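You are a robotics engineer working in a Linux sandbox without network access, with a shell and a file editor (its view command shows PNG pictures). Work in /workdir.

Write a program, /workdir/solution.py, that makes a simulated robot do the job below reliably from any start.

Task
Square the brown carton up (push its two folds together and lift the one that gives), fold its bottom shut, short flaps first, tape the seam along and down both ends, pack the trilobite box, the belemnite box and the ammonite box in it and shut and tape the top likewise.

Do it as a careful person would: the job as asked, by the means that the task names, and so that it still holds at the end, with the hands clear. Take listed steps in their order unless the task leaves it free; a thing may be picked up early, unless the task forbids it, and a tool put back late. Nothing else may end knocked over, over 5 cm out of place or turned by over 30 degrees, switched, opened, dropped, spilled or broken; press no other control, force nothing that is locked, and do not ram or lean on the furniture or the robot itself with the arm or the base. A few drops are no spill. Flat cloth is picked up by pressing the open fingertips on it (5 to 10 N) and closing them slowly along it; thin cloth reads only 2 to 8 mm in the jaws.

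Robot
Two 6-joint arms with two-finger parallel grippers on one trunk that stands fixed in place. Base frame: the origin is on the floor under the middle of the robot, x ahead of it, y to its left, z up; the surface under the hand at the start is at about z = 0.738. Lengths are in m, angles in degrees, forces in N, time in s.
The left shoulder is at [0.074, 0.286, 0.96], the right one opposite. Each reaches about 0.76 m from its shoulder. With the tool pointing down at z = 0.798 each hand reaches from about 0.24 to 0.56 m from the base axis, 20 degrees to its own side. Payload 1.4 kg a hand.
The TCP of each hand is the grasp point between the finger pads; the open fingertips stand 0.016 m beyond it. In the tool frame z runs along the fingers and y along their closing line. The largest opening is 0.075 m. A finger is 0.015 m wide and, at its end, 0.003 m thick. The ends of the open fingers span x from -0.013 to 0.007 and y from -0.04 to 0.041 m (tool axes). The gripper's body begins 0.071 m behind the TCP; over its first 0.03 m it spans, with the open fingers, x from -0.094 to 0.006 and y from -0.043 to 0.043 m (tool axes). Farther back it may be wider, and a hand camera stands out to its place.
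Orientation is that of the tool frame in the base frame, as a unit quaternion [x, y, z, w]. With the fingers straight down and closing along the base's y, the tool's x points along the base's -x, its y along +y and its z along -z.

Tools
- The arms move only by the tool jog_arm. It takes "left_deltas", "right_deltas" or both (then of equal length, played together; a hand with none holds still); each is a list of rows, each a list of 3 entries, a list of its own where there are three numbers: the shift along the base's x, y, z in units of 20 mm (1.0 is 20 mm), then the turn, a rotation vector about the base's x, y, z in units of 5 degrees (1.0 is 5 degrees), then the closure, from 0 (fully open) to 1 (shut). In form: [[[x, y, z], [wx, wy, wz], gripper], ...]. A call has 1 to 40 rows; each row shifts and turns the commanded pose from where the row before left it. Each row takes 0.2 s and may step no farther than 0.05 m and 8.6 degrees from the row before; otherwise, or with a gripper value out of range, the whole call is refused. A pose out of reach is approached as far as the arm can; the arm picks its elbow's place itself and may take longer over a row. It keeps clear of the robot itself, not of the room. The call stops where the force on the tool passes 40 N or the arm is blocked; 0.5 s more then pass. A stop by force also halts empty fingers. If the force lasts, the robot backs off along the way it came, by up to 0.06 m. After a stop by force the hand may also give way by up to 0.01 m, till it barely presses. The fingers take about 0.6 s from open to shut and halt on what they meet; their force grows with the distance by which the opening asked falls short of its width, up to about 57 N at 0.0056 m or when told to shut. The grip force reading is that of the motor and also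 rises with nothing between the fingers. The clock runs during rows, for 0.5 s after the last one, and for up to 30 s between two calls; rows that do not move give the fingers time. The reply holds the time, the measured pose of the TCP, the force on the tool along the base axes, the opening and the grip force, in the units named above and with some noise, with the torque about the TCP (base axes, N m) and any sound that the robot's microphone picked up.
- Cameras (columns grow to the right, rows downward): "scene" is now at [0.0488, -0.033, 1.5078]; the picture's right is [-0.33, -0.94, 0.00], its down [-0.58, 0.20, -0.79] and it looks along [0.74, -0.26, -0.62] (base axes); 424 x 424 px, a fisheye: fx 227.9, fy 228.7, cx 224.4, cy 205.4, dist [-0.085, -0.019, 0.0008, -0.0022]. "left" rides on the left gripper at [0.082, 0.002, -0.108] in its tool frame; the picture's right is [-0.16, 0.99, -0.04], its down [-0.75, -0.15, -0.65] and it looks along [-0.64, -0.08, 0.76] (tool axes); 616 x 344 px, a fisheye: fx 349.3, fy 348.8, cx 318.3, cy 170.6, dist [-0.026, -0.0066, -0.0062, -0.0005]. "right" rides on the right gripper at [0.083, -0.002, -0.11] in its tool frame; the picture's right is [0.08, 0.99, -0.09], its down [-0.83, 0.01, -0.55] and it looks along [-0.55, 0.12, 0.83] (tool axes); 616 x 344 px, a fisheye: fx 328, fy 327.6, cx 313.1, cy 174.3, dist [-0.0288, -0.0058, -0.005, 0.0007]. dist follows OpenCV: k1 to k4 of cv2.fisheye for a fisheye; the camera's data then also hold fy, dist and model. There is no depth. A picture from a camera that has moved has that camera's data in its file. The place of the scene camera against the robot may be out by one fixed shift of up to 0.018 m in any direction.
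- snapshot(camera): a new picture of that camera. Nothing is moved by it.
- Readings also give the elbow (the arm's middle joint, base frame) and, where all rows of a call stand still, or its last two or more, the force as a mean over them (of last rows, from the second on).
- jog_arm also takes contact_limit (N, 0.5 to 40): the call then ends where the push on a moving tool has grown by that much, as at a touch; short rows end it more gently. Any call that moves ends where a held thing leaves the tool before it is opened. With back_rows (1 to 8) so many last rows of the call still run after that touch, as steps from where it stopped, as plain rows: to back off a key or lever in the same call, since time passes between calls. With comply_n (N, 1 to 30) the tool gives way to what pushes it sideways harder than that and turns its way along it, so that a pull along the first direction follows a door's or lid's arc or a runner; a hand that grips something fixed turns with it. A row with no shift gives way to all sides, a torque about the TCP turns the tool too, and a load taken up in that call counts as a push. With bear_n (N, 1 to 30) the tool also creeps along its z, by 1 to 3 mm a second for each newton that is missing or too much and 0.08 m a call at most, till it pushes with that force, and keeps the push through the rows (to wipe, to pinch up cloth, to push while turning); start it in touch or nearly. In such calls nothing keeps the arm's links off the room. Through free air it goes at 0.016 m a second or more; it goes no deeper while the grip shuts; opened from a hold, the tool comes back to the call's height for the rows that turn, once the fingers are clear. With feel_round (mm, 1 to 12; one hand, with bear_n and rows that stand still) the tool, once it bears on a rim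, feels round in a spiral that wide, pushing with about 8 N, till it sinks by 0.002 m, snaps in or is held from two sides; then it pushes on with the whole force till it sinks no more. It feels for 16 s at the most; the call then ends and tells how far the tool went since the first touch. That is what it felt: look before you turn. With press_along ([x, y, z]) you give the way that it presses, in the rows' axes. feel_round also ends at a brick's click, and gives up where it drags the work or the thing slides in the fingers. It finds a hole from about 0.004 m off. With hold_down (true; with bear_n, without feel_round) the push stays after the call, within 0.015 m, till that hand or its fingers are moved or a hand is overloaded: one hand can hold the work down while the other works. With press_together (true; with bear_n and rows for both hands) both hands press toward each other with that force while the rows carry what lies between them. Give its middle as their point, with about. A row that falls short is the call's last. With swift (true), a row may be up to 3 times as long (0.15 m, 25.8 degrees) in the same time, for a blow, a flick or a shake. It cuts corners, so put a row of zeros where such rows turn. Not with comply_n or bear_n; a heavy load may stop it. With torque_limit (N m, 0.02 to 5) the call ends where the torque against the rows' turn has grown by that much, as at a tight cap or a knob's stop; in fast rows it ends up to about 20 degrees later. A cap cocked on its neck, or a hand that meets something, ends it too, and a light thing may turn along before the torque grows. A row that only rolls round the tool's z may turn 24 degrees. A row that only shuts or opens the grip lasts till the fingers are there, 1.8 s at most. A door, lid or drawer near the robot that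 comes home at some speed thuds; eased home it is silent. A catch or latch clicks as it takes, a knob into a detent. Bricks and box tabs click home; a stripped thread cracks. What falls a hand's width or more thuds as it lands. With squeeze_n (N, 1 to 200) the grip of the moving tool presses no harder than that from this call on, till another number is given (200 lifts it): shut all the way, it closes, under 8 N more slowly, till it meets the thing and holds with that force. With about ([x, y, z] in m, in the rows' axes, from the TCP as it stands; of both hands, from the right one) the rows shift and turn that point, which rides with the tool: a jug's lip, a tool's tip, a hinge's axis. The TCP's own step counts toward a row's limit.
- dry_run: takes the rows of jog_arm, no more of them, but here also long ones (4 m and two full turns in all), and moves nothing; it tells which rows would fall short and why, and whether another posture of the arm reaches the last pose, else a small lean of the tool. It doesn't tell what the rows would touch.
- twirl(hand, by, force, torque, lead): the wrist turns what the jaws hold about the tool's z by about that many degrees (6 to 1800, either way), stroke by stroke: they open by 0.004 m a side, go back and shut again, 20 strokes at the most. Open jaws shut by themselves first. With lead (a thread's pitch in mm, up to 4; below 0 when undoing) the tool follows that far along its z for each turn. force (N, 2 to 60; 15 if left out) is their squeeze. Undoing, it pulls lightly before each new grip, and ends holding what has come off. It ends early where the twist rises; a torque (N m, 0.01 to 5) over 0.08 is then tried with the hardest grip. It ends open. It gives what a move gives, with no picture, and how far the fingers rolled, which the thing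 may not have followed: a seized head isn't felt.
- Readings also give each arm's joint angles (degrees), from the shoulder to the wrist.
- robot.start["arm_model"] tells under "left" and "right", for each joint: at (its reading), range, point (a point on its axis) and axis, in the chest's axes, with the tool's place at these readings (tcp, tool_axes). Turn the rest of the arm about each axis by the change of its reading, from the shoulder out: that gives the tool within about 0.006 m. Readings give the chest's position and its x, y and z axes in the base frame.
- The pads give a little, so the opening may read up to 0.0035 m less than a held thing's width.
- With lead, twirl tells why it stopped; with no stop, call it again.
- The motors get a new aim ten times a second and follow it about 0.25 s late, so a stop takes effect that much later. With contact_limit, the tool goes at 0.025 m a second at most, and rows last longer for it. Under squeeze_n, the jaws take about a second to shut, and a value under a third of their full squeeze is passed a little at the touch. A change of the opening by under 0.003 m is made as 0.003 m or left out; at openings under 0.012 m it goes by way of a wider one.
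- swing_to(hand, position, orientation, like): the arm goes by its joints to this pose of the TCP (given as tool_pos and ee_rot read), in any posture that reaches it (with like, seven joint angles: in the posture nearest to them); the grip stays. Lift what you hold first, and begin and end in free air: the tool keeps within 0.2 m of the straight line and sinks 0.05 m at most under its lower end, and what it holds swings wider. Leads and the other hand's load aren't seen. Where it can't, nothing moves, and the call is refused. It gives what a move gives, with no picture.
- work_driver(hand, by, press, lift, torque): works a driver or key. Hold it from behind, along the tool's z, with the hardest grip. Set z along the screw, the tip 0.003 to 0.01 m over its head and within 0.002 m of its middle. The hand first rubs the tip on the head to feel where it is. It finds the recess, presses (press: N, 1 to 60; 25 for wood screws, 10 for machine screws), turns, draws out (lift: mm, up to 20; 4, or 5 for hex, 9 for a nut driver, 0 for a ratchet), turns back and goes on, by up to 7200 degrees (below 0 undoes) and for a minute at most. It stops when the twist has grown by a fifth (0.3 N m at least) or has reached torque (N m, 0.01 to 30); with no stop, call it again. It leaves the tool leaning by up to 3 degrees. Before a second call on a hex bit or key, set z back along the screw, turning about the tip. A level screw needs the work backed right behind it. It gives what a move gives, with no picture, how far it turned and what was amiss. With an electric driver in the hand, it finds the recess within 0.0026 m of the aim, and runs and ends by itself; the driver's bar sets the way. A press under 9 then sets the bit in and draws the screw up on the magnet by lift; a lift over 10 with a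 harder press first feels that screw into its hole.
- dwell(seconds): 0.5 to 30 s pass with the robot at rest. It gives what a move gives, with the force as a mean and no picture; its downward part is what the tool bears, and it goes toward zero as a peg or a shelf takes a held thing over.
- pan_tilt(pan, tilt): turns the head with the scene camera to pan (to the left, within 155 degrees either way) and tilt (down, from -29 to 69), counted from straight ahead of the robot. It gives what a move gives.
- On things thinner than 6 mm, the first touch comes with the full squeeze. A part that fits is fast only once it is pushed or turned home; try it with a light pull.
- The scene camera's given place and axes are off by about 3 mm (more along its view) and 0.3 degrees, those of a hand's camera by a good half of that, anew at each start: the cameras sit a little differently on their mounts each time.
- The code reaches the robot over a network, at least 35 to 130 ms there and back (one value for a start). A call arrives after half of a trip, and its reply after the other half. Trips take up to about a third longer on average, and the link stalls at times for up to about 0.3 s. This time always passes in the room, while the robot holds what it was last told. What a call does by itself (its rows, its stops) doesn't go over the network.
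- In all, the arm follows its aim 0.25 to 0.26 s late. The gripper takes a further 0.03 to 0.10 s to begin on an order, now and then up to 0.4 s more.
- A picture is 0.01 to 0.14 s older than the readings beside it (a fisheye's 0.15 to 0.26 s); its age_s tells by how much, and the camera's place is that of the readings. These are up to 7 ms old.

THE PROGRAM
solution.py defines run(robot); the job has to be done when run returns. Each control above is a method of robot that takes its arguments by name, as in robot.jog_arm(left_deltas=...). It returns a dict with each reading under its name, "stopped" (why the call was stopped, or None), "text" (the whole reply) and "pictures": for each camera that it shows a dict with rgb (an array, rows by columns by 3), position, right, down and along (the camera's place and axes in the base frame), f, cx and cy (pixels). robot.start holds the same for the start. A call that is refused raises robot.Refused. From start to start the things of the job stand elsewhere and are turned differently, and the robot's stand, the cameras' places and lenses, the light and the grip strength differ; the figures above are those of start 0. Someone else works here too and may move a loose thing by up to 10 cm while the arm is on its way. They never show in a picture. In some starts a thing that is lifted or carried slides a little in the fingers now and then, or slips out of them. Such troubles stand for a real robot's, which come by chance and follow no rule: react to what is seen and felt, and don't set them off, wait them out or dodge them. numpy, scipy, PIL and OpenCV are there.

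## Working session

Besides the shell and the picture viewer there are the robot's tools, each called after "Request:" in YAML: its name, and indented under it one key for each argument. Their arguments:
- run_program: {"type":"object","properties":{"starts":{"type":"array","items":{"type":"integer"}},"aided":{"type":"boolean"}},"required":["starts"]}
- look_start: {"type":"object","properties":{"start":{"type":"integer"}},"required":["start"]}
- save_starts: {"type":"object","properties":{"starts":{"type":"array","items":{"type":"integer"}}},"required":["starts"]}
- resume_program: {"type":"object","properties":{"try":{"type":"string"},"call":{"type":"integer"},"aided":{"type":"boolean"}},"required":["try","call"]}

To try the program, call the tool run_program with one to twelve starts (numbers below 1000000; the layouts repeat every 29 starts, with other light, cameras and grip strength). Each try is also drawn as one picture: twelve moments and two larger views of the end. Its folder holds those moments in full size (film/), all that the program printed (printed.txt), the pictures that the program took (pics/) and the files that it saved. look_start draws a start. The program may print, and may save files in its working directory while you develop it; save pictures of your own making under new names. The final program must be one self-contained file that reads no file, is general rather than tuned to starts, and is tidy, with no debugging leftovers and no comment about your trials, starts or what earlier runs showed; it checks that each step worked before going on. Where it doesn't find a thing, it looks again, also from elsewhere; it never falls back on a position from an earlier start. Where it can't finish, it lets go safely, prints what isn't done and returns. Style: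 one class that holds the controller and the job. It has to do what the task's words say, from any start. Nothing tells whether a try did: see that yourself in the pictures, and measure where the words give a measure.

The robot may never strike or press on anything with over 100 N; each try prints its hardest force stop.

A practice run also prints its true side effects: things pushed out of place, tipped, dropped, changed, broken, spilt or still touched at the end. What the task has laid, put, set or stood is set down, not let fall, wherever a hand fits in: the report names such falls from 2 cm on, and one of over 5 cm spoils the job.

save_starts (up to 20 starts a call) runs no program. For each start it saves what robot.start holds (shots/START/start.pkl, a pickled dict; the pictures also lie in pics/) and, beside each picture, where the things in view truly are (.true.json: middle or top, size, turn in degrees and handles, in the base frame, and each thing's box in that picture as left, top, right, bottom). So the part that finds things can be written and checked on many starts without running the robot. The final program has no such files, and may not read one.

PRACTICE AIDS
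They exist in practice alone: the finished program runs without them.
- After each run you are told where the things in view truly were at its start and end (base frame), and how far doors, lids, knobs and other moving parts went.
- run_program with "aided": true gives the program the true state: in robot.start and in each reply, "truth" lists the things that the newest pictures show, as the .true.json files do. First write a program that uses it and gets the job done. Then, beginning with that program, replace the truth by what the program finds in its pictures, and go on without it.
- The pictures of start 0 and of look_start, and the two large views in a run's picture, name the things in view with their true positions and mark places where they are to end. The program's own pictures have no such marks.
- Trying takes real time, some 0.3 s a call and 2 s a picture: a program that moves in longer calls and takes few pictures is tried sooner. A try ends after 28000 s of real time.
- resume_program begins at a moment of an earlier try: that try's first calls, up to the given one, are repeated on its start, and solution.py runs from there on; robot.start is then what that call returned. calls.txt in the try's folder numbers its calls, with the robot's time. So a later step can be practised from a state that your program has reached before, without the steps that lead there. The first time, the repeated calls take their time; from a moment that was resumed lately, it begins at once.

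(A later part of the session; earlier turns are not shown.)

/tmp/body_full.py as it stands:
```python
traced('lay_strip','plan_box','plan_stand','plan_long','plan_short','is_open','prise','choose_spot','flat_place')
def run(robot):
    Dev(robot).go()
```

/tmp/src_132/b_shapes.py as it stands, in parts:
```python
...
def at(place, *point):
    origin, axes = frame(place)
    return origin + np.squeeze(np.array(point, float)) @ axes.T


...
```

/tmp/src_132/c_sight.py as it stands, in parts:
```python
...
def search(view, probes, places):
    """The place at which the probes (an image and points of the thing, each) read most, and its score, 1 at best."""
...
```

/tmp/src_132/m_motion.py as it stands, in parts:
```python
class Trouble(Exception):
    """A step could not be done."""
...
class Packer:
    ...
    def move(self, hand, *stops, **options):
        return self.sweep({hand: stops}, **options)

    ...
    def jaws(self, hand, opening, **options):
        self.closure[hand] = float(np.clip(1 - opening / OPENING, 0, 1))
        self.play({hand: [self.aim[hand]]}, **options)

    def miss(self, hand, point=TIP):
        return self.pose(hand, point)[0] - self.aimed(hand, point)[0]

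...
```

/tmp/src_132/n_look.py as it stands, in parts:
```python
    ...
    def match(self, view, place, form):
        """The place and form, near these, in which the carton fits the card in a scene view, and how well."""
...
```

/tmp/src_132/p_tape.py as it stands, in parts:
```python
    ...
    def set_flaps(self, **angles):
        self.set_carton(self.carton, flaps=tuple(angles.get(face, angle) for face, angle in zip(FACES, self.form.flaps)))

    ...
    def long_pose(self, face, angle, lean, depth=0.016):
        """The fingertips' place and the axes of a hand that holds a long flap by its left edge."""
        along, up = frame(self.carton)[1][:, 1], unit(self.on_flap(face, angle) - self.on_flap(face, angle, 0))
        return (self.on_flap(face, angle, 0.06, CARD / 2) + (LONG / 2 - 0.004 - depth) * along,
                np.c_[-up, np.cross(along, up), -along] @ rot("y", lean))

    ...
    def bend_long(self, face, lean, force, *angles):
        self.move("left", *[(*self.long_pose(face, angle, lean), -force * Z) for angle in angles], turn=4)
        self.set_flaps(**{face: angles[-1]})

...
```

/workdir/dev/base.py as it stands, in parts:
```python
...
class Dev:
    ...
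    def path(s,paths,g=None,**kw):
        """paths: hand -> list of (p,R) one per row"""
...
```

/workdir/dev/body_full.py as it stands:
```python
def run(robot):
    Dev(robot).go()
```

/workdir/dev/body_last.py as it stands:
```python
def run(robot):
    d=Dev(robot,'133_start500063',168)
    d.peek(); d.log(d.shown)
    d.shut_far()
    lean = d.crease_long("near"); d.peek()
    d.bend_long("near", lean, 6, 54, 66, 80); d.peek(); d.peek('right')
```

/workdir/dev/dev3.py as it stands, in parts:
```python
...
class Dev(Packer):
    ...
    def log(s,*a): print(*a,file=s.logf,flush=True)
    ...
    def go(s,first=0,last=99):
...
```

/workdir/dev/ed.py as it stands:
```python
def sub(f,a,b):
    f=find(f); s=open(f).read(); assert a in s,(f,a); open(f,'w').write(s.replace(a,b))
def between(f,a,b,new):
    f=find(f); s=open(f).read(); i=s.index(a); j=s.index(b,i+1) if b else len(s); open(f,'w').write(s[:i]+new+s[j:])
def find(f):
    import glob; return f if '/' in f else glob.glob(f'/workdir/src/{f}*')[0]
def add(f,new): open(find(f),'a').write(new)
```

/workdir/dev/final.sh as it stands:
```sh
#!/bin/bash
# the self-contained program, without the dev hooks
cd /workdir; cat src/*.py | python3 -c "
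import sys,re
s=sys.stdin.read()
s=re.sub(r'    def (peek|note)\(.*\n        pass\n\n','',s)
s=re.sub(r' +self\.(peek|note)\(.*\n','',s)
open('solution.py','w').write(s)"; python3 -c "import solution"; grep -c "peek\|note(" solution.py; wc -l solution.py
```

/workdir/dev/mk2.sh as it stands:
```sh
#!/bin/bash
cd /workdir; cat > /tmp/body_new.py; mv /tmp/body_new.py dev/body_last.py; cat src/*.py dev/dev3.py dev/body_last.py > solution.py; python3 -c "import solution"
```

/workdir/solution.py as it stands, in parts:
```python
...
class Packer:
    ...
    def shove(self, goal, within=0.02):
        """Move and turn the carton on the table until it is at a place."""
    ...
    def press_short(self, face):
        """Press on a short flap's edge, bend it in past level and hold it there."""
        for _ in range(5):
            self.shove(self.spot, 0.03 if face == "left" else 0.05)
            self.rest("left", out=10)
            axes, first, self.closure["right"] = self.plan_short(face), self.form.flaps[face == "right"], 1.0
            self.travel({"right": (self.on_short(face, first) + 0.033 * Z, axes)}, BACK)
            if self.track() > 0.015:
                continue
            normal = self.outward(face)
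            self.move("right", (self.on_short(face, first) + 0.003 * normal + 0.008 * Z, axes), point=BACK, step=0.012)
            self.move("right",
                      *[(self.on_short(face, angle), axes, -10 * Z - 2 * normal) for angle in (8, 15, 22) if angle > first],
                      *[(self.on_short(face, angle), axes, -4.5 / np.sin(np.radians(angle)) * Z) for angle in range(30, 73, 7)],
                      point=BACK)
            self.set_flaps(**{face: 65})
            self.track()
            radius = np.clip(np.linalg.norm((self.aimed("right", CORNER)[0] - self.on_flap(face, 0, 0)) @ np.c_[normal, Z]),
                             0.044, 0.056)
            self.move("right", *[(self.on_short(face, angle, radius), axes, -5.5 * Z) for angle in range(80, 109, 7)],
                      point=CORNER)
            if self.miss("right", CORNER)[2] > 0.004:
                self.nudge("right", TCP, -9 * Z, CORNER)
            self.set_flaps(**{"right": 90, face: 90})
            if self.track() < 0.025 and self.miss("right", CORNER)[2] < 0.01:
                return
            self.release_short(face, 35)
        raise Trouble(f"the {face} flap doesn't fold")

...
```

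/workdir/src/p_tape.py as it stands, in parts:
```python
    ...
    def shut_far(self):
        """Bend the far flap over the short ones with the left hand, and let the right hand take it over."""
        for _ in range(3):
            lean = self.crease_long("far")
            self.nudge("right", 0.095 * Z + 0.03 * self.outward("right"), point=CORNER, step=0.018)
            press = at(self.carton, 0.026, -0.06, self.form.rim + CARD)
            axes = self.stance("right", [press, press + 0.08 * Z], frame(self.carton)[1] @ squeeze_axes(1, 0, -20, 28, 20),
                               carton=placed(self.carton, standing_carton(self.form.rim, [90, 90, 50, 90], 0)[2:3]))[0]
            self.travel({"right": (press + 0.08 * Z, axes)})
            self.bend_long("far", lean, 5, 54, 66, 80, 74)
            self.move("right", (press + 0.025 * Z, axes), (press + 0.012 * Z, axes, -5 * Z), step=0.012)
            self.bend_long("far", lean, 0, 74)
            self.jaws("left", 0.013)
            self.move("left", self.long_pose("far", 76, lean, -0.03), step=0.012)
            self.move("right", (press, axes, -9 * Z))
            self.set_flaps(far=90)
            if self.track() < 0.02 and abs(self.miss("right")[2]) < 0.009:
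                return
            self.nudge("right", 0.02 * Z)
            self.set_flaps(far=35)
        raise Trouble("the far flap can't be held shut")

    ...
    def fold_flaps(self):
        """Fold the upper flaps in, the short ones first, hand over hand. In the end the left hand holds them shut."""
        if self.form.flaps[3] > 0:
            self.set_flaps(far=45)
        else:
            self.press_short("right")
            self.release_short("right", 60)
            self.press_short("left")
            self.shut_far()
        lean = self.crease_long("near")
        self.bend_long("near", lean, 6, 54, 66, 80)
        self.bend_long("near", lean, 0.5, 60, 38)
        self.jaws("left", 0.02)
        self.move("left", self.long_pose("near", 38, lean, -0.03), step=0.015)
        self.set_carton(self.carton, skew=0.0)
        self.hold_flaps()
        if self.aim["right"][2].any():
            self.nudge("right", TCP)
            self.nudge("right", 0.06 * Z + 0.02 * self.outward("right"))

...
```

```bash
cd /workdir && python3 - <<'E'
import sys; sys.path.insert(0,'dev')
from ed import *
sub('p_','press = at(self.carton, 0.026, -0.06,','press = at(self.carton, 0.031, -0.06,')
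sub('p_','self.move("right", (press, axes, -9 * Z))','self.move("right", (press, axes, -10 * Z))')
sub('p_','''        self.bend_long("near", lean, 6, 54, 66, 80)
        self.bend_long("near", lean, 0.5, 60, 38)
        self.jaws("left", 0.02)
        self.move("left", self.long_pose("near", 38, lean, -0.03), step=0.015)
''','''        self.bend_long("near", lean, 6, 54, 66, 80)
        creased = self.miss("left")[2] < 0.018
        self.bend_long("near", lean, 0.5, 60, 38)
        self.jaws("left", 0.02)
        self.move("left", self.long_pose("near", 38, lean, -0.03), step=0.015)
        if not creased:
            raise Trouble("something is in the near flap's way")
''')
E
dev/mk2.sh <<'E'
def run(robot):
    Dev(robot,'133_start500063',187).go(4,5)
E
```

```text
(no output)
```

Request:
resume_program:
  try: "133_start500063"
  call: 187
  aided: true

```text
start 500063: the program ran to its end; ended at 519 s after 91 calls; force stops 0; side effects: none; picture: runs/135_start500063/film.png
truly, at the start (base frame, m): brown carton middle [0.285, -0.112, 0.735], turned -88.0 degrees; trilobite box middle [0.354, 0.083, 0.76], turned 94.0 degrees; brown carton inside top [0.245, -0.113, 0.807], turned -88.0 degrees; belemnite box middle [0.424, 0.095, 0.76], turned 78.0 degrees; ammonite box middle [0.285, 0.062, 0.76], turned -94.0 degrees; brown carton left wall middle [0.284, -0.082, 0.741], turned to 2.0 degrees (shut 90.0, open 0.0); brown carton left top flap middle [0.361, -0.079, 0.741], turned to 0.0 degrees (shut 90.0, open 0.0); brown carton front top flap middle [0.366, -0.109, 0.735], turned to 0.0 degrees (shut 90.0, open 0.0); brown carton left bottom flap middle [0.206, -0.085, 0.741], turned to 0.0 degrees (shut 90.0, open 0.0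); brown carton front bottom flap middle [0.204, -0.115, 0.735], turned to 0.0 degrees (shut 90.0, open 0.0); brown carton back wall middle [0.29, -0.252, 0.744], turned to 178.0 degrees (shut 90.0, open 0.0); loan board middle [0.348, 0.08, 0.739], turned 97.0 degrees; brown carton back top flap middle [0.372, -0.248, 0.744], turned to 0.0 degrees (shut 90.0, open 0.0); brown carton back bottom flap middle [0.209, -0.255, 0.744], turned to 0.0 degrees (shut 90.0, open 0.0); carton leaflet middle [0.61, -0.11, 0.866], turned -83.0 degrees
truly, at the end (base frame, m): brown carton middle [0.382, -0.283, 0.85], turned -77.0 degrees; trilobite box middle [0.354, 0.083, 0.76], turned 94.0 degrees; brown carton inside top [0.452, -0.267, 0.889], turned -77.0 degrees; belemnite box middle [0.424, 0.095, 0.76], turned 78.0 degrees; ammonite box middle [0.285, 0.062, 0.76], turned -94.0 degrees; brown carton front bottom flap middle [0.416, -0.275, 0.895], turned to 90.3 degrees (shut 90.0, open 0.0); brown carton right bottom flap middle [0.467, -0.331, 0.891], turned to 90.0 degrees (shut 90.0, open 0.0); brown carton right wall middle [0.475, -0.366, 0.85], turned to 89.9 degrees (shut 90.0, open 0.0); brown carton back bottom flap middle [0.487, -0.259, 0.895], turned to 90.3 degrees (shut 90.0, open 0.0); brown carton front top flap middle [0.382, -0.283, 0.768], turned to 0.3 degrees (shut 90.0, open 0.0); red tape gun middle [0.408, -0.581, 0.762], turned 21.0 degrees; brown carton left bottom flap middle [0.437, -0.202, 0.891], turned to 90.0 degrees (shut 90.0, open 0.0); brown carton right top flap middle [0.475, -0.366, 0.772], turned to 0.0 degrees (shut 90.0, open 0.0); brown carton back wall middle [0.522, -0.25, 0.85], turned to 90.1 degrees (shut 90.0, open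 0.0); brown carton left wall middle [0.429, -0.168, 0.85], turned to 89.9 degrees (shut 90.0, open 0.0); brown carton back top flap middle [0.521, -0.251, 0.768], turned to 1.5 degrees (shut 90.0, open 0.0)
truly, parts that move: brown carton left wall turns from 90 (shut) to 0 (open) degrees: 2 at the start, 2 to 92.3 on the way, 89.9 at the end; brown carton left top flap turns from 90 (shut) to 0 (open) degrees: 0 at the start, 0 to 0 on the way, 0 at the end; brown carton front top flap turns from 90 (shut) to 0 (open) degrees: 0 at the start, -4.5 to 1.1 on the way, 0.3 at the end; brown carton left bottom flap turns from 90 (shut) to 0 (open) degrees: 0 at the start, 0 to 118.6 on the way, 90 at the end; brown carton front bottom flap turns from 90 (shut) to 0 (open) degrees: 0 at the start, -8.1 to 90.4 on the way, 90.3 at the end; brown carton back wall turns from 90 (shut) to 0 (open) degrees: 178 at the start, 87.7 to 178 on the way, 90.1 at the end; brown carton back top flap turns from 90 (shut) to 0 (open) degrees: 0 at the start, 0 to 4.7 on the way, 1.5 at the end; brown carton back bottom flap turns from 90 (shut) to 0 (open) degrees: 0 at the start, -6.7 to 90.4 on the way, 90.3 at the end
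```

```bash
cd /workdir && dev/lr 135 185 235 | cut -c1-170; dev/sum 135; dev/mk2.sh <<'E'
def run(robot):
    d=Dev(robot,'133_start500063',168)
    d.press_short=d.release_short=lambda *a:None
    d.go(4,4)
E
```

```text
188 t364 travel<crease_long l [306,-157,958] e[-1,-2,2] w41 
 seen [424,-246] 23 moved 0 q0.93 err[3,-1]0
190 t366 crease_long l [325,-196,955] e[-1,1,-1] w41 
191 t368 jaws<crease_long l [323,-197,955] e[-2,0,-1] w3 C=[423,-245,850,23,90] rbf=91 fbf=0
192 t372 bend_long<crease_long l [352,-185,945] e[-11,-4,4] F[1,0,-8] w7 C=[426,-245,850,21,90] fbf=27
193 t374 bend_long l [365,-182,946] e[-16,-8,38] F[4,-1,-11] w20 C=[430,-248,850,15,90] fbf=30 lw=91 btf=5
194 t377 bend_long l [365,-182,951] e[6,1,7] F[0,-2,-2] w4 C=[429,-248,850,15,90] rbf=90
195 t378 jaws l [357,-185,948] e[-2,-2,4] F[0,1,-1] w20 C=[430,-248,850,14,90] fbf=17
196 t380 fold_flaps<work l [344,-138,940] e[2,2,-4] w20 fbf=14
TROUBLE something is in the near flap's way
197 t380 withdraw<work l [343,-139,942] e[2,2,-2] w20 
198 t381 jaws<withdraw l [343,-138,941] e[1,2,-3] w30 
199 t382 withdraw<work l [339,-102,982] e[7,1,10] w30 
200 t386 travel<rest l [280,455,990] e[-1,0,0] w30 
201 t388 withdraw<work r [451,-302,901] e[-2,-5,2] C=[433,-247,850,15,90] rbf=89 bbf=86
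202 t389 jaws<withdraw r [452,-299,904] e[-1,-1,4] w30 C=[443,-255,850,16,90] rbf=90 bbf=88
203 t390 withdraw<work r [449,-317,953] e[5,2,0] w30 C=[442,-256,850,16,90] rbf=87 bbf=52 lbf=87 lw=90
204 t393 travel<rest r [280,-454,992] e[-1,1,2] w30 C=[438,-260,850,14,90] rbf=86 fbf=13
 seen [438,-259] 14 moved 22 q0.94 err[-1,1]0
== 4 folding the bottom call 205
! plan_long 16 
206 t398 travel<crease_long l [367,-141,942] e[-5,2,-2] w41 
 seen [438,-261] 15 moved 1 q0.93 err[-1,0]1
208 t400 crease_long l [381,-188,946] e[-1,0,2] w41 C=[438,-263,850,15,90] bbf=51
209 t402 jaws<crease_long l [382,-188,946] e[-1,0,2] 
210 t403 bend_long<crease_long l [376,-176,901] e[-10,12,-41] F[0,-1,-5] 
211 t404 jaws<crease_long l [375,-182,915] e[-11,6,-27] F[2,-1,-7] w40 C=[445,-267,850,15,90]
212 t406 crease_long l [365,-147,950] e[1,-1,2] w40 C=[442,-263,850,14,90]
! plan_long 16 
213 t407 travel<crease_long l [372,-144,941] e[1,0,-3] w40 
 seen [441,-263] 14 moved 4 q0.93 err[-1,0]0
215 t409 crease_long l [387,-192,946] e[0,-1,2] w40 
216 t411 jaws<crease_long l [387,-191,946] e[1,-1,2] 
217 t412 bend_long<crease_long l [381,-180,903] e[-9,10,-39] F[0,0,-4] 
218 t413 jaws<crease_long l [379,-185,916] e[-11,5,-26] F[2,-1,-7] w40 C=[451,-266,850,14,90] rbf=85 fbf=6 lbf=89 lw=92
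219 t415 crease_long l [369,-148,951] e[0,0,3] w40 C=[448,-265,850,14,90] bbf=50 fbf=10 lbf=88
! plan_long 16 
220 t416 travel<crease_long l [356,-152,954] e[-2,-2,1] w40 
 seen [449,-266] 14 moved 8 q0.92 err[1,0]-0
222 t418 crease_long l [377,-199,955] e[-1,-2,2] w40 
223 t421 jaws<crease_long l [376,-199,954] e[-2,-2,1] w3 C=[450,-264,850,13,90] bbf=49 fbf=18
224 t423 bend_long<crease_long l [396,-193,937] e[-2,-1,-4] F[0,1,-8] w3 C=[450,-265,850,13,90] rbf=87 fbf=41 lbf=87 lw=91 lea=[611,-110,866,-83,0]
225 t426 bend_long l [414,-189,907] e[-4,-2,-1] F[1,1,-6] w3 C=[450,-264,850,13,90] rbf=89 fbf=80 lbf=89 lw=90
226 t428 bend_long l [393,-195,944] e[-2,-3,0] F[0,1,0] w3 C=[450,-266,850,13,90] rbf=87 fbf=39 lbf=87
227 t429 jaws l [393,-193,939] e[-2,-1,-5] F[0,1,1] w20 fbf=38
228 t431 fold_flaps<work l [384,-148,939] e[0,1,-5] w20 
229 t434 travel<hold_flaps l [434,-213,985] e[-4,-1,-1] w75 
 seen [452,-265] 13 moved 4 q0.97 err[2,1]0
231 t436 hold_flaps l [440,-217,923] e[-2,-6,5] F[0,1,-3] w75 C=[452,-267,850,13,90] rbf=88 bbf=63 fbf=62 lbf=88
232 t438 hold_flaps l [437,-209,894] e[-5,2,-5] F[1,0,-20] w45 rbf=90 bbf=90 fbf=90 lbf=90
 note hold [-0.002,0.003,0.001]
== 5 taping the bottom from one end call 233
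234 t443 travel<check_gun r [396,-588,844] e[-2,-2,-1] w67 
 note hub [0.406,-0.582,0.734,20.469] 0.9478798
135_start500063 L16 t519 [233 DONE] err [1.5 0.5] holds=1 strips=1
    TROUBLE something is in the near flap's way
```

Request:
resume_program:
  try: "133_start500063"
  call: 168
  aided: true

```text
start 500063: the program ran to its end; ended at 334 s after 2 calls; force stops 0; side effects: loan left bottom is still touched; loan right bottom is still touched; picture: runs/136_start500063/film.png
truly, at the start (base frame, m): brown carton middle [0.285, -0.112, 0.735], turned -88.0 degrees; trilobite box middle [0.354, 0.083, 0.76], turned 94.0 degrees; brown carton inside top [0.245, -0.113, 0.807], turned -88.0 degrees; belemnite box middle [0.424, 0.095, 0.76], turned 78.0 degrees; ammonite box middle [0.285, 0.062, 0.76], turned -94.0 degrees; brown carton left wall middle [0.284, -0.082, 0.741], turned to 2.0 degrees (shut 90.0, open 0.0); brown carton left top flap middle [0.361, -0.079, 0.741], turned to 0.0 degrees (shut 90.0, open 0.0); brown carton front top flap middle [0.366, -0.109, 0.735], turned to 0.0 degrees (shut 90.0, open 0.0); brown carton left bottom flap middle [0.206, -0.085, 0.741], turned to 0.0 degrees (shut 90.0, open 0.0); brown carton front bottom flap middle [0.204, -0.115, 0.735], turned to 0.0 degrees (shut 90.0, open 0.0); brown carton back wall middle [0.29, -0.252, 0.744], turned to 178.0 degrees (shut 90.0, open 0.0); loan board middle [0.348, 0.08, 0.739], turned 97.0 degrees; brown carton back top flap middle [0.372, -0.248, 0.744], turned to 0.0 degrees (shut 90.0, open 0.0); brown carton back bottom flap middle [0.209, -0.255, 0.744], turned to 0.0 degrees (shut 90.0, open 0.0); carton leaflet middle [0.61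, -0.11, 0.866], turned -83.0 degrees
truly, at the end (base frame, m): brown carton middle [0.338, -0.272, 0.85], turned -70.0 degrees; trilobite box middle [0.354, 0.083, 0.76], turned 94.0 degrees; belemnite box middle [0.424, 0.095, 0.76], turned 78.0 degrees; ammonite box middle [0.285, 0.062, 0.76], turned -94.0 degrees; brown carton left bottom flap middle [0.381, -0.185, 0.877], turned to 114.3 degrees (shut 90.0, open 0.0); brown carton left wall middle [0.371, -0.154, 0.85], turned to 87.2 degrees (shut 90.0, open 0.0); brown carton front bottom flap middle [0.337, -0.272, 0.931], turned to -1.5 degrees (shut 90.0, open 0.0); brown carton back wall middle [0.475, -0.228, 0.85], turned to 92.8 degrees (shut 90.0, open 0.0); brown carton back bottom flap middle [0.479, -0.227, 0.931], turned to -6.7 degrees (shut 90.0, open 0.0); brown carton right bottom flap middle [0.431, -0.313, 0.88], turned to 108.6 degrees (shut 90.0, open 0.0); brown carton left top flap middle [0.371, -0.154, 0.772], turned to 0.0 degrees (shut 90.0, open 0.0); brown carton front top flap middle [0.338, -0.271, 0.768], turned to 1.1 degrees (shut 90.0, open 0.0); brown carton back top flap middle [0.474, -0.229, 0.768], turned to 1.1 degrees (shut 90.0, open 0.0); brown carton right wall middle [0.441, -0.346, 0.85], turned to 87.2 degrees (shut 90.0, open 0.0); carton leaflet middle [0.61, -0.11, 0.866], turned -83.0 degrees; loan board middle [0.348, 0.08, 0.739], turned 97.0 degrees
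truly, parts that move: brown carton left wall turns from 90 (shut) to 0 (open) degrees: 2 at the start, 2 to 87.2 on the way, 87.2 at the end; brown carton left top flap turns from 90 (shut) to 0 (open) degrees: 0 at the start, 0 to 0 on the way, 0 at the end; brown carton front top flap turns from 90 (shut) to 0 (open) degrees: 0 at the start, 0 to 1.1 on the way, 1.1 at the end; brown carton left bottom flap turns from 90 (shut) to 0 (open) degrees: 0 at the start, 0 to 114.3 on the way, 114.3 at the end; brown carton front bottom flap turns from 90 (shut) to 0 (open) degrees: 0 at the start, -1.5 to 0 on the way, -1.5 at the end; brown carton back wall turns from 90 (shut) to 0 (open) degrees: 178 at the start, 92.8 to 178 on the way, 92.8 at the end; brown carton back top flap turns from 90 (shut) to 0 (open) degrees: 0 at the start, 0 to 1.1 on the way, 1.1 at the end; brown carton back bottom flap turns from 90 (shut) to 0 (open) degrees: 0 at the start, -6.7 to 0 on the way, -6.7 at the end
```

```bash
cd /workdir && dev/lr 136 180 235 | cut -c1-170
```

```text
(no output)
```

```bash
cd /workdir && tail -n 2 runs/136*/log.txt | cut -c1-600; python3 - <<'E'
import sys; sys.path.insert(0,'dev')
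from ed import *
sub('p_','''        if not creased:
''','''        if not creased:
            self.set_flaps(near=18)
''')
E
dev/mk2.sh <<'E'
Dev.press_short=Dev.release_short=lambda *a:None
def run(robot):
    Dev(robot,'133_start500063',168).go(4,4)
E
```

```text
  # 170 scene 
TROUBLE crash    before, view = self.carton, view or self.look()                                         ~~~~~~~~~^^   File "solution.py", line 842, in look     return self.prepare(camera, self.call("snapshot", camera=camera)["pictures"][camera])                                 ~~~~~~~~~^^^^^^^^^^^^^^^^^^^^^^^^^^^   File "solution.py", line 2369, in call     pickle.dump(st,open(f'st/{s.n}.pkl','wb'))     ~~~~~~~~~~~^^^^^^^^^^^^^^^^^^^^^^^^^^^^^^^ AttributeError: Can't get local object 'run.<locals>.<lambda>' 
```

Request:
resume_program:
  try: "133_start500063"
  call: 168
  aided: true

```text
start 500063: the program ran to its end; ended at 462 s after 80 calls; force stops 0; side effects: none; picture: runs/137_start500063/film.png
truly, at the start (base frame, m): brown carton middle [0.285, -0.112, 0.735], turned -88.0 degrees; trilobite box middle [0.354, 0.083, 0.76], turned 94.0 degrees; brown carton inside top [0.245, -0.113, 0.807], turned -88.0 degrees; belemnite box middle [0.424, 0.095, 0.76], turned 78.0 degrees; ammonite box middle [0.285, 0.062, 0.76], turned -94.0 degrees; brown carton left wall middle [0.284, -0.082, 0.741], turned to 2.0 degrees (shut 90.0, open 0.0); brown carton left top flap middle [0.361, -0.079, 0.741], turned to 0.0 degrees (shut 90.0, open 0.0); brown carton front top flap middle [0.366, -0.109, 0.735], turned to 0.0 degrees (shut 90.0, open 0.0); brown carton left bottom flap middle [0.206, -0.085, 0.741], turned to 0.0 degrees (shut 90.0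, open 0.0); brown carton front bottom flap middle [0.204, -0.115, 0.735], turned to 0.0 degrees (shut 90.0, open 0.0); brown carton back wall middle [0.29, -0.252, 0.744], turned to 178.0 degrees (shut 90.0, open 0.0); loan board middle [0.348, 0.08, 0.739], turned 97.0 degrees; brown carton back top flap middle [0.372, -0.248, 0.744], turned to 0.0 degrees (shut 90.0, open 0.0); brown carton back bottom flap middle [0.209, -0.255, 0.744], turned to 0.0 degrees (shut 90.0, open 0.0); carton leaflet middle [0.61, -0.11, 0.866], turned -83.0 degrees
truly, at the end (base frame, m): brown carton middle [0.364, -0.082, 0.85], turned -83.0 degrees; trilobite box middle [0.354, 0.083, 0.76], turned 94.0 degrees; brown carton inside top [0.435, -0.073, 0.889], turned -83.0 degrees; belemnite box middle [0.424, 0.095, 0.76], turned 78.0 degrees; ammonite box middle [0.285, 0.062, 0.76], turned -94.0 degrees; red tape gun middle [0.407, -0.581, 0.762], turned 20.0 degrees; brown carton right wall middle [0.448, -0.174, 0.85], turned to 89.9 degrees (shut 90.0, open 0.0); brown carton right bottom flap middle [0.443, -0.139, 0.893], turned to 86.8 degrees (shut 90.0, open 0.0); brown carton right top flap middle [0.448, -0.174, 0.772], turned to 0.0 degrees (shut 90.0, open 0.0); brown carton front bottom flap middle [0.391, -0.079, 0.919], turned to 48.4 degrees (shut 90.0, open 0.0); brown carton front top flap middle [0.364, -0.082, 0.768], turned to 0.1 degrees (shut 90.0, open 0.0); brown carton back bottom flap middle [0.48, -0.068, 0.918], turned to 50.1 degrees (shut 90.0, open 0.0)
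truly, parts that move: brown carton left wall turns from 90 (shut) to 0 (open) degrees: 2 at the start, 2 to 89.8 on the way, 89.3 at the end; brown carton left top flap turns from 90 (shut) to 0 (open) degrees: 0 at the start, 0 to 0 on the way, 0 at the end; brown carton front top flap turns from 90 (shut) to 0 (open) degrees: 0 at the start, -1.6 to 1.1 on the way, 0.1 at the end; brown carton left bottom flap turns from 90 (shut) to 0 (open) degrees: 0 at the start, 0 to 118.1 on the way, 87.1 at the end; brown carton front bottom flap turns from 90 (shut) to 0 (open) degrees: 0 at the start, -8.6 to 90.3 on the way, 48.4 at the end; brown carton back wall turns from 90 (shut) to 0 (open) degrees: 178 at the start, 90.2 to 178 on the way, 90.7 at the end; brown carton back top flap turns from 90 (shut) to 0 (open) degrees: 0 at the start, -1.7 to 2.6 on the way, 1.1 at the end; brown carton back bottom flap turns from 90 (shut) to 0 (open) degrees: 0 at the start, -6.7 to 90.1 on the way, 50.1 at the end
```

```bash
cd /workdir && dev/lr 137 178 235 | cut -c1-170
```

```text
178 t354 bend_long<shut_far l [404,-169,914] e[5,4,0] w3 C=[424,-245,850,22,90]
179 t355 jaws<shut_far l [404,-169,915] e[5,4,1] w14 C=[424,-244,850,23,90] bbf=82
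180 t357 shut_far l [386,-130,919] e[1,0,7] w14 C=[416,-220,850,27,90] lbf=88 bbf=70 rbf=92
181 t358 shut_far r [435,-294,869] e[-24,3,-30] F[-3,-1,2] C=[418,-224,850,28,90] rbf=129
 # 182 scene C=[419,-224,850,28,90] rbf=130
 seen [422,-224] 28 moved 31 q0.95 err[3,-1]0
183 t359 shut_far r [453,-294,909] e[-6,2,-11] C=[418,-238,850,35,90] lbf=85 lw=88 bbf=44 rbf=88
! plan_long 10 
184 t362 travel<crease_long l [398,-99,949] e[2,0,3] w41 
 seen [420,-239] 35 moved 18 q0.94 err[2,-1]0
! plan_long 1 
186 t363 travel<crease_long l [378,-119,937] e[-3,-1,-8] w41 
 seen [420,-239] 35 moved 0 q0.94 err[2,-1]0
188 t365 crease_long<shut_far l [407,-155,949] e[1,0,4] w41 
189 t367 jaws<crease_long l [407,-156,947] e[1,-1,1] w3 C=[417,-239,850,34,90] lbf=83 bbf=37 rbf=87
190 t369 bend_long<crease_long l [398,-158,937] e[-4,1,-4] F[3,-2,-10] w3 C=[416,-237,851,33,90] lbf=85 bbf=45 rbf=88
191 t371 shut_far r [479,-321,1010] e[-1,-4,-8] bbf=46
192 t372 travel<shut_far r [474,-272,971] e[-6,-2,-9] 
193 t375 bend_long<shut_far l [388,-167,913] e[1,2,-1] F[0,0,-6] w3 C=[417,-237,850,34,90] lbf=88 bbf=78 rbf=89
194 t377 shut_far r [472,-272,907] e[-8,-2,-4] F[-2,1,-3] C=[417,-236,850,34,90] lbf=89 bbf=79
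195 t378 bend_long<shut_far l [390,-166,914] e[3,3,1] w3 
196 t380 jaws<shut_far l [391,-166,918] e[4,4,4] w13 C=[418,-236,850,34,90] bbf=80
197 t381 shut_far l [360,-135,914] e[0,-4,2] w13 C=[408,-220,850,36,90] bbf=84 rbf=90
198 t382 shut_far r [463,-259,901] e[-17,12,2] F[0,-1,-11] bbf=85
 seen [410,-221] 36 moved 20 q0.94 err[3,-1]0
200 t384 shut_far r [478,-260,917] e[-3,10,-2] lbf=87 bbf=68 rbf=89
! plan_long 4 
201 t386 travel<crease_long l [370,-100,948] e[3,1,3] w41 C=[392,-226,850,27,90] lbf=85 bbf=49 rbf=88
 seen [394,-226] 28 moved 21 q0.95 err[3,-1]1
! plan_long 10 
203 t387 travel<crease_long l [373,-100,950] e[2,1,4] w41 
 seen [394,-226] 28 moved 0 q0.95 err[3,0]1
205 t389 crease_long<shut_far l [390,-141,947] e[-1,1,2] w41 C=[391,-226,850,27,90]
206 t391 jaws<crease_long l [391,-142,947] e[-1,0,1] w3 C=[390,-227,850,24,90] lbf=82 bbf=37
207 t393 bend_long<crease_long l [382,-144,936] e[-5,0,-5] F[1,-1,-9] w3 C=[392,-226,851,25,90] lbf=84 lw=87 bbf=46 rbf=89
208 t395 shut_far r [493,-294,1009] e[-4,-3,-10] bbf=47
209 t396 travel<shut_far r [441,-267,968] e[-8,-2,-11] 
210 t399 bend_long<shut_far l [372,-150,914] e[2,3,0] F[0,0,-6] w3 C=[393,-226,850,26,90] lbf=88 bbf=77
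211 t401 shut_far r [439,-268,908] e[-10,-3,-4] F[-2,1,-4] C=[394,-225,850,26,90] lbf=89 bbf=80
212 t402 bend_long<shut_far l [374,-149,914] e[4,4,0] w3 C=[394,-224,850,26,90]
213 t403 jaws<shut_far l [375,-149,916] e[5,4,2] w13 C=[395,-224,850,26,90] bbf=82 rbf=90
214 t404 shut_far l [347,-117,914] e[-1,-5,2] w13 C=[383,-204,850,28,90] bbf=85
215 t406 shut_far r [431,-251,901] e[-19,14,2] F[0,-1,-10] 
 seen [385,-204] 28 moved 24 q0.95 err[2,0]-0
217 t407 shut_far r [444,-254,917] e[-6,11,-2] C=[386,-206,850,28,90] lbf=87 bbf=70 rbf=89
TROUBLE the far flap can't be held shut
218 t408 withdraw<work l [348,-114,913] e[-1,-2,1] w13 
219 t409 jaws<withdraw l [349,-114,921] e[1,-1,10] w30 bbf=69
220 t410 withdraw<work l [322,-81,939] e[-1,1,4] w30 C=[366,-206,850,19,90] lbf=85 bbf=51
221 t416 travel<rest l [281,457,991] e[0,2,1] w30 
222 t416 withdraw<work r [445,-256,916] e[-4,9,-3] 
223 t417 jaws<withdraw r [446,-257,916] e[-4,8,-3] w30 C=[360,-207,850,17,90] bbf=50
224 t418 withdraw<work r [445,-289,966] e[1,-2,-6] w30 C=[360,-208,850,17,90] lbf=84 bbf=48
225 t422 travel<rest r [275,-458,983] e[-6,-3,-7] w30 
 seen [362,-207] 16 moved 29 q0.96 err[2,0]-1
== 4 folding the bottom call 226
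! plan_long 16 
227 t427 travel<crease_long l [253,-104,948] e[-5,-2,-8] w41 
 seen [362,-207] 16 moved 0 q0.96 err[3,0]-1
229 t429 crease_long l [269,-147,955] e[-2,-1,0] w41 
230 t431 jaws<crease_long l [269,-147,954] e[-2,-1,-2] w3 C=[363,-208,850,16,90]
231 t435 bend_long<crease_long l [306,-136,939] e[-4,-2,-3] F[1,2,-8] w3 C=[362,-208,851,14,90] lbf=86 lw=90 fbf=41 bbf=45 rbf=87
232 t437 bend_long l [322,-133,911] e[-6,-3,3] F[1,2,-6] w3 C=[363,-207,851,14,90] lbf=89 lw=89 fbf=79 rbf=89
233 t440 bend_long l [303,-138,943] e[-3,-2,-1] F[0,2,0] w3 C=[365,-207,850,15,90] lbf=88 lw=88 fbf=38 rbf=88
234 t441 jaws l [305,-136,939] e[-2,-1,-5] F[0,2,1] w20 
235 t442 fold_flaps<work l [295,-89,941] e[2,2,-3] w20 
```

```bash
cd /workdir; diff -r src /tmp/src_132; dev/lr 137 174 178 | cut -c1-170; python3 - <<'E'
import glob,re,numpy as np
rows=[]
for D in sorted(glob.glob('runs/1[123]*_start*')):
    try: L=open(D+'/log.txt').read().splitlines()
    except OSError: continue
    h=None;el=None
    for i,l in enumerate(L):
        m=re.search(r'seen \[(\d+),(-?\d+)\] (-?\d+) moved (\d+)',l)
        if m:
            h=int(m[3])
            if el and er: rows.append((er[1],er[0],er[2],el[2],int(m[4]),h,D[5:8]+D[-6:],n))
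            el=er=None
        m=re.match(r'(\d+) t\d+ shut_far<fold_flaps l \S+ e\[(\S+)\]',l)
        if m: el=eval(m[2]); n=m[1]; er=None
        m=re.match(r'\d+ t\d+ shut_far<fold_flaps r \S+ e\[(\S+)\] F',l)
        if m and el: er=eval(m[1])
print(len(rows),'ry rx rz lz moved heading')
for r in sorted(rows)[::-1][:12]: print(r)
a=np.array([r[:6] for r in rows]); print(np.percentile(a,[0,5,25,50,75,95,100],axis=0))
E
```

```text
diff -r src/p_tape.py /tmp/src_132/p_tape.py
100c100
<             press = at(self.carton, 0.031, -0.06, self.form.rim + CARD)
---
>             press = at(self.carton, 0.026, -0.06, self.form.rim + CARD)
109c109
<             self.move("right", (press, axes, -10 * Z))
---
>             self.move("right", (press, axes, -9 * Z))
155d154
<         creased = self.miss("left")[2] < 0.018
159,161d157
<         if not creased:
<             self.set_flaps(near=18)
<             raise Trouble("something is in the near flap's way")
174 t344 shut_far r [387,-240,965] e[-2,-4,-9] C=[424,-246,850,24,90] lbf=85 lw=89 fbf=-1 bbf=43 rbf=87
175 t348 travel<shut_far r [459,-299,974] e[0,-2,-5] 
176 t351 bend_long<shut_far l [402,-170,914] e[2,3,0] F[0,-1,-6] w3 C=[422,-246,850,22,90] lbf=89 lw=90 bbf=76 rbf=89
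177 t353 shut_far r [451,-298,908] e[-8,-2,-3] F[-1,2,-4] C=[422,-246,850,23,90] bbf=79
178 t354 bend_long<shut_far l [404,-169,914] e[5,4,0] w3 C=[424,-245,850,22,90]
123 ry rx rz lz moved heading
(14, -19, 2, 2, 24, 28, '137500063', '214')
(12, -17, 2, 2, 20, 36, '137500063', '197')
(9, -11, 0, -9, 13, 27, '111rt2922', '123')
(9, -12, -1, -7, 15, 28, '123500024', '114')
(8, -11, -2, -8, 8, 27, '127500047', '126')
(7, -11, 0, -1, 11, 27, '123500028', '122')
(7, -12, -2, -9, 11, 30, '122500018', '122')
(4, -10, 0, -7, 7, 27, '130500057', '124')
(3, -7, 1, -10, 4, 24, '130500050', '115')
(3, -24, -30, 7, 31, 28, '137500063', '180')
(1, -7, -1, -10, 4, 25, '130500051', '123')
(1, -8, -3, -7, 6, 2, '123500034', '228')
[[ -8.  -24.  -30.  -15.    0.   -6. ]
 [ -5.  -11.9  -3.9 -12.    1.    4.1]
 [ -3.   -9.   -2.   -9.    3.    9. ]
 [ -2.   -8.   -2.   -8.    4.   10. ]
 [ -1.   -7.   -1.   -4.5   5.   13. ]
 [  6.7  -5.    0.    1.   11.   27.9]
 [ 14.   14.    2.    7.   31.   36. ]]
```

```bash
cd /workdir && python3 - <<'E'
import sys; sys.path.insert(0,'dev')
from ed import *
sub('p_','press = at(self.carton, 0.031, -0.06,','press = at(self.carton, 0.026, -0.06,')
sub('p_','self.move("right", (press, axes, -10 * Z))','self.move("right", (press, axes, -9 * Z))')
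import glob,re,numpy as np,pickle
n=0
for D in sorted(glob.glob('runs/1[123]*_start*')):
    try: T=open(D+'/log.txt').read()
    except OSError: continue
    for part in re.split(r'\n== ',T):
        if not re.match(r'(4|12) fold',part) or 'release_short' not in part: continue
        n+=1
        a=part[part.index('release_short'):]; a=a[:a.index('plan_long')] if 'plan_long' in a else a
        seen=re.findall(r'seen \[(\S+)\] (-?\d+) moved \d+ (\S*) ?q',a)
        if 'flank' in a or int(seen[-1][1])>17: print(D[5:8]+D[-6:],part[:2],'shoves',a.count('travel<flank'),' '.join(f'{p}/{h}{s}' for p,h,s in (seen[0],seen[-3],seen[-1])))
print(n)
E
```

```text
111rt2917 12 shoves 0 445,-213/26 445,-213/26 448,-225/28
111rt2918 4  shoves 0 476,-199/23 475,-198/23 474,-199/24
111rt2922 4  shoves 0 459,-245/24 458,-245/23 458,-244/23
111rt2926 12 shoves 0 453,-216/26 453,-216/27 453,-217/26
111rt2928 12 shoves 0 448,-204/27 448,-204/26 449,-205/26
122500018 4  shoves 0 420,-283/27 421,-283/27 421,-283/27
123500024 4  shoves 0 402,-279/24 402,-279/25 403,-278/25
123500025 12 shoves 0 451,-198/27 450,-198/26 450,-197/26
123500026 12 shoves 0 452,-202/24 451,-203/25 452,-202/24
123500028 4  shoves 0 452,-217/25 451,-217/24 451,-216/24
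123500029 12 shoves 0 448,-199/26 448,-199/25 453,-212/26
123500030 4  shoves 1 473,-262/42 462,-255/9sk-5 462,-254/8sk-5
123500033 4  shoves 1 450,-265/42 441,-256/9sk-6 441,-254/8sk-6
123500035 12 shoves 0 452,-202/25 450,-203/25 451,-201/24
127500037 4  shoves 1 415,-196/39 412,-196/7 409,-196/8
127500037 12 shoves 0 410,-202/24 408,-202/24 413,-212/24
127500040 4  shoves 0 476,-236/24 475,-235/23 475,-236/23
127500046 12 shoves 0 452,-205/25 450,-205/25 451,-205/25
127500047 4  shoves 0 416,-281/27 416,-281/27 413,-281/27
130500050 4  shoves 0 487,-208/24 487,-208/23 487,-209/24
130500051 4  shoves 0 484,-201/24 483,-200/24 483,-200/24
130500053 4  shoves 0 399,-276/24 399,-276/24 399,-276/26
130500057 4  shoves 0 462,-221/24 461,-220/23 460,-220/24
130500059 4  shoves 1 449,-260/42 452,-253/7 451,-253/7
133500061 12 shoves 0 450,-197/26 450,-197/25 449,-197/25
133500062 4  shoves 1 457,-250/42 455,-247/5 453,-245/5
133500063 4  shoves 0 408,-250/21 406,-249/20 409,-249/19
133500069 4  shoves 0 453,-243/23 452,-243/23 459,-259/26
117
```

```bash
cd /workdir; diff -r src /tmp/src_132; python3 - <<'E'
import glob,re,numpy as np
rows=[];after=[]
for D in sorted(glob.glob('runs/1[123]*_start*')):
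    try: T=open(D+'/log.txt').read()
    except OSError: continue
    m=re.search(r'! choose_spot (\S+)',T)
    if not m: continue
    spot=np.array(eval(m[1]),float)
    for part in re.split(r'\n== ',T):
        if not re.match(r'(4|12) fold',part) or 'release_short' not in part: continue
        a=part[part.index('release_short'):]; a=a[:a.index('plan_long')] if 'plan_long' in a else a
        seen=re.findall(r'seen (\[\S+\]) (-?\d+) moved',a)
        f=lambda s:(np.hypot(*(np.array(eval(s[0]))-spot[:2])),int(s[1])-spot[3])
        rows.append(f(seen[0]))
        if 'flank' in a: after.append(f(seen[2]))
r=np.array(rows); ap=np.hypot(r[:,0],r[:,1]/.7)
for w in (30,20,18,15): print(w,(ap>=w).sum(),'of',len(r),' left with heading>+9:',((ap<w)&(r[:,1]>9)).sum(), ' shoved though heading fine:',((ap>=w)&(np.abs(r[:,1])<=9)).sum())
print(np.round(after,0).tolist())
E
```

```text
diff -r src/p_tape.py /tmp/src_132/p_tape.py
155d154
<         creased = self.miss("left")[2] < 0.018
159,161d157
<         if not creased:
<             self.set_flaps(near=18)
<             raise Trouble("something is in the near flap's way")
30 5 of 116  left with heading>+9: 23  shoved though heading fine: 0
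20 32 of 116  left with heading>+9: 1  shoved though heading fine: 1
18 33 of 116  left with heading>+9: 0  shoved though heading fine: 1
15 35 of 116  left with heading>+9: 0  shoved though heading fine: 3
[[6.0, -2.0], [4.0, -2.0], [7.0, -3.0], [7.0, -4.0], [6.0, -5.0]]
```

```bash
cd /workdir && python3 - <<'E'
import sys; sys.path.insert(0,'dev')
from ed import *
sub('p_','self.shove(self.spot, 0.03 if face == "left" else 0.05)','self.shove(self.spot, 0.018 if face == "left" else 0.05)')
E
python3 dev/wrap.py; dev/final.sh; cp solution.py /tmp/final_138.py; rm -rf /tmp/src_138; cp -r src /tmp/src_138; dev/mk2.sh < dev/body_full.py
```

```text
0
2301 solution.py
```

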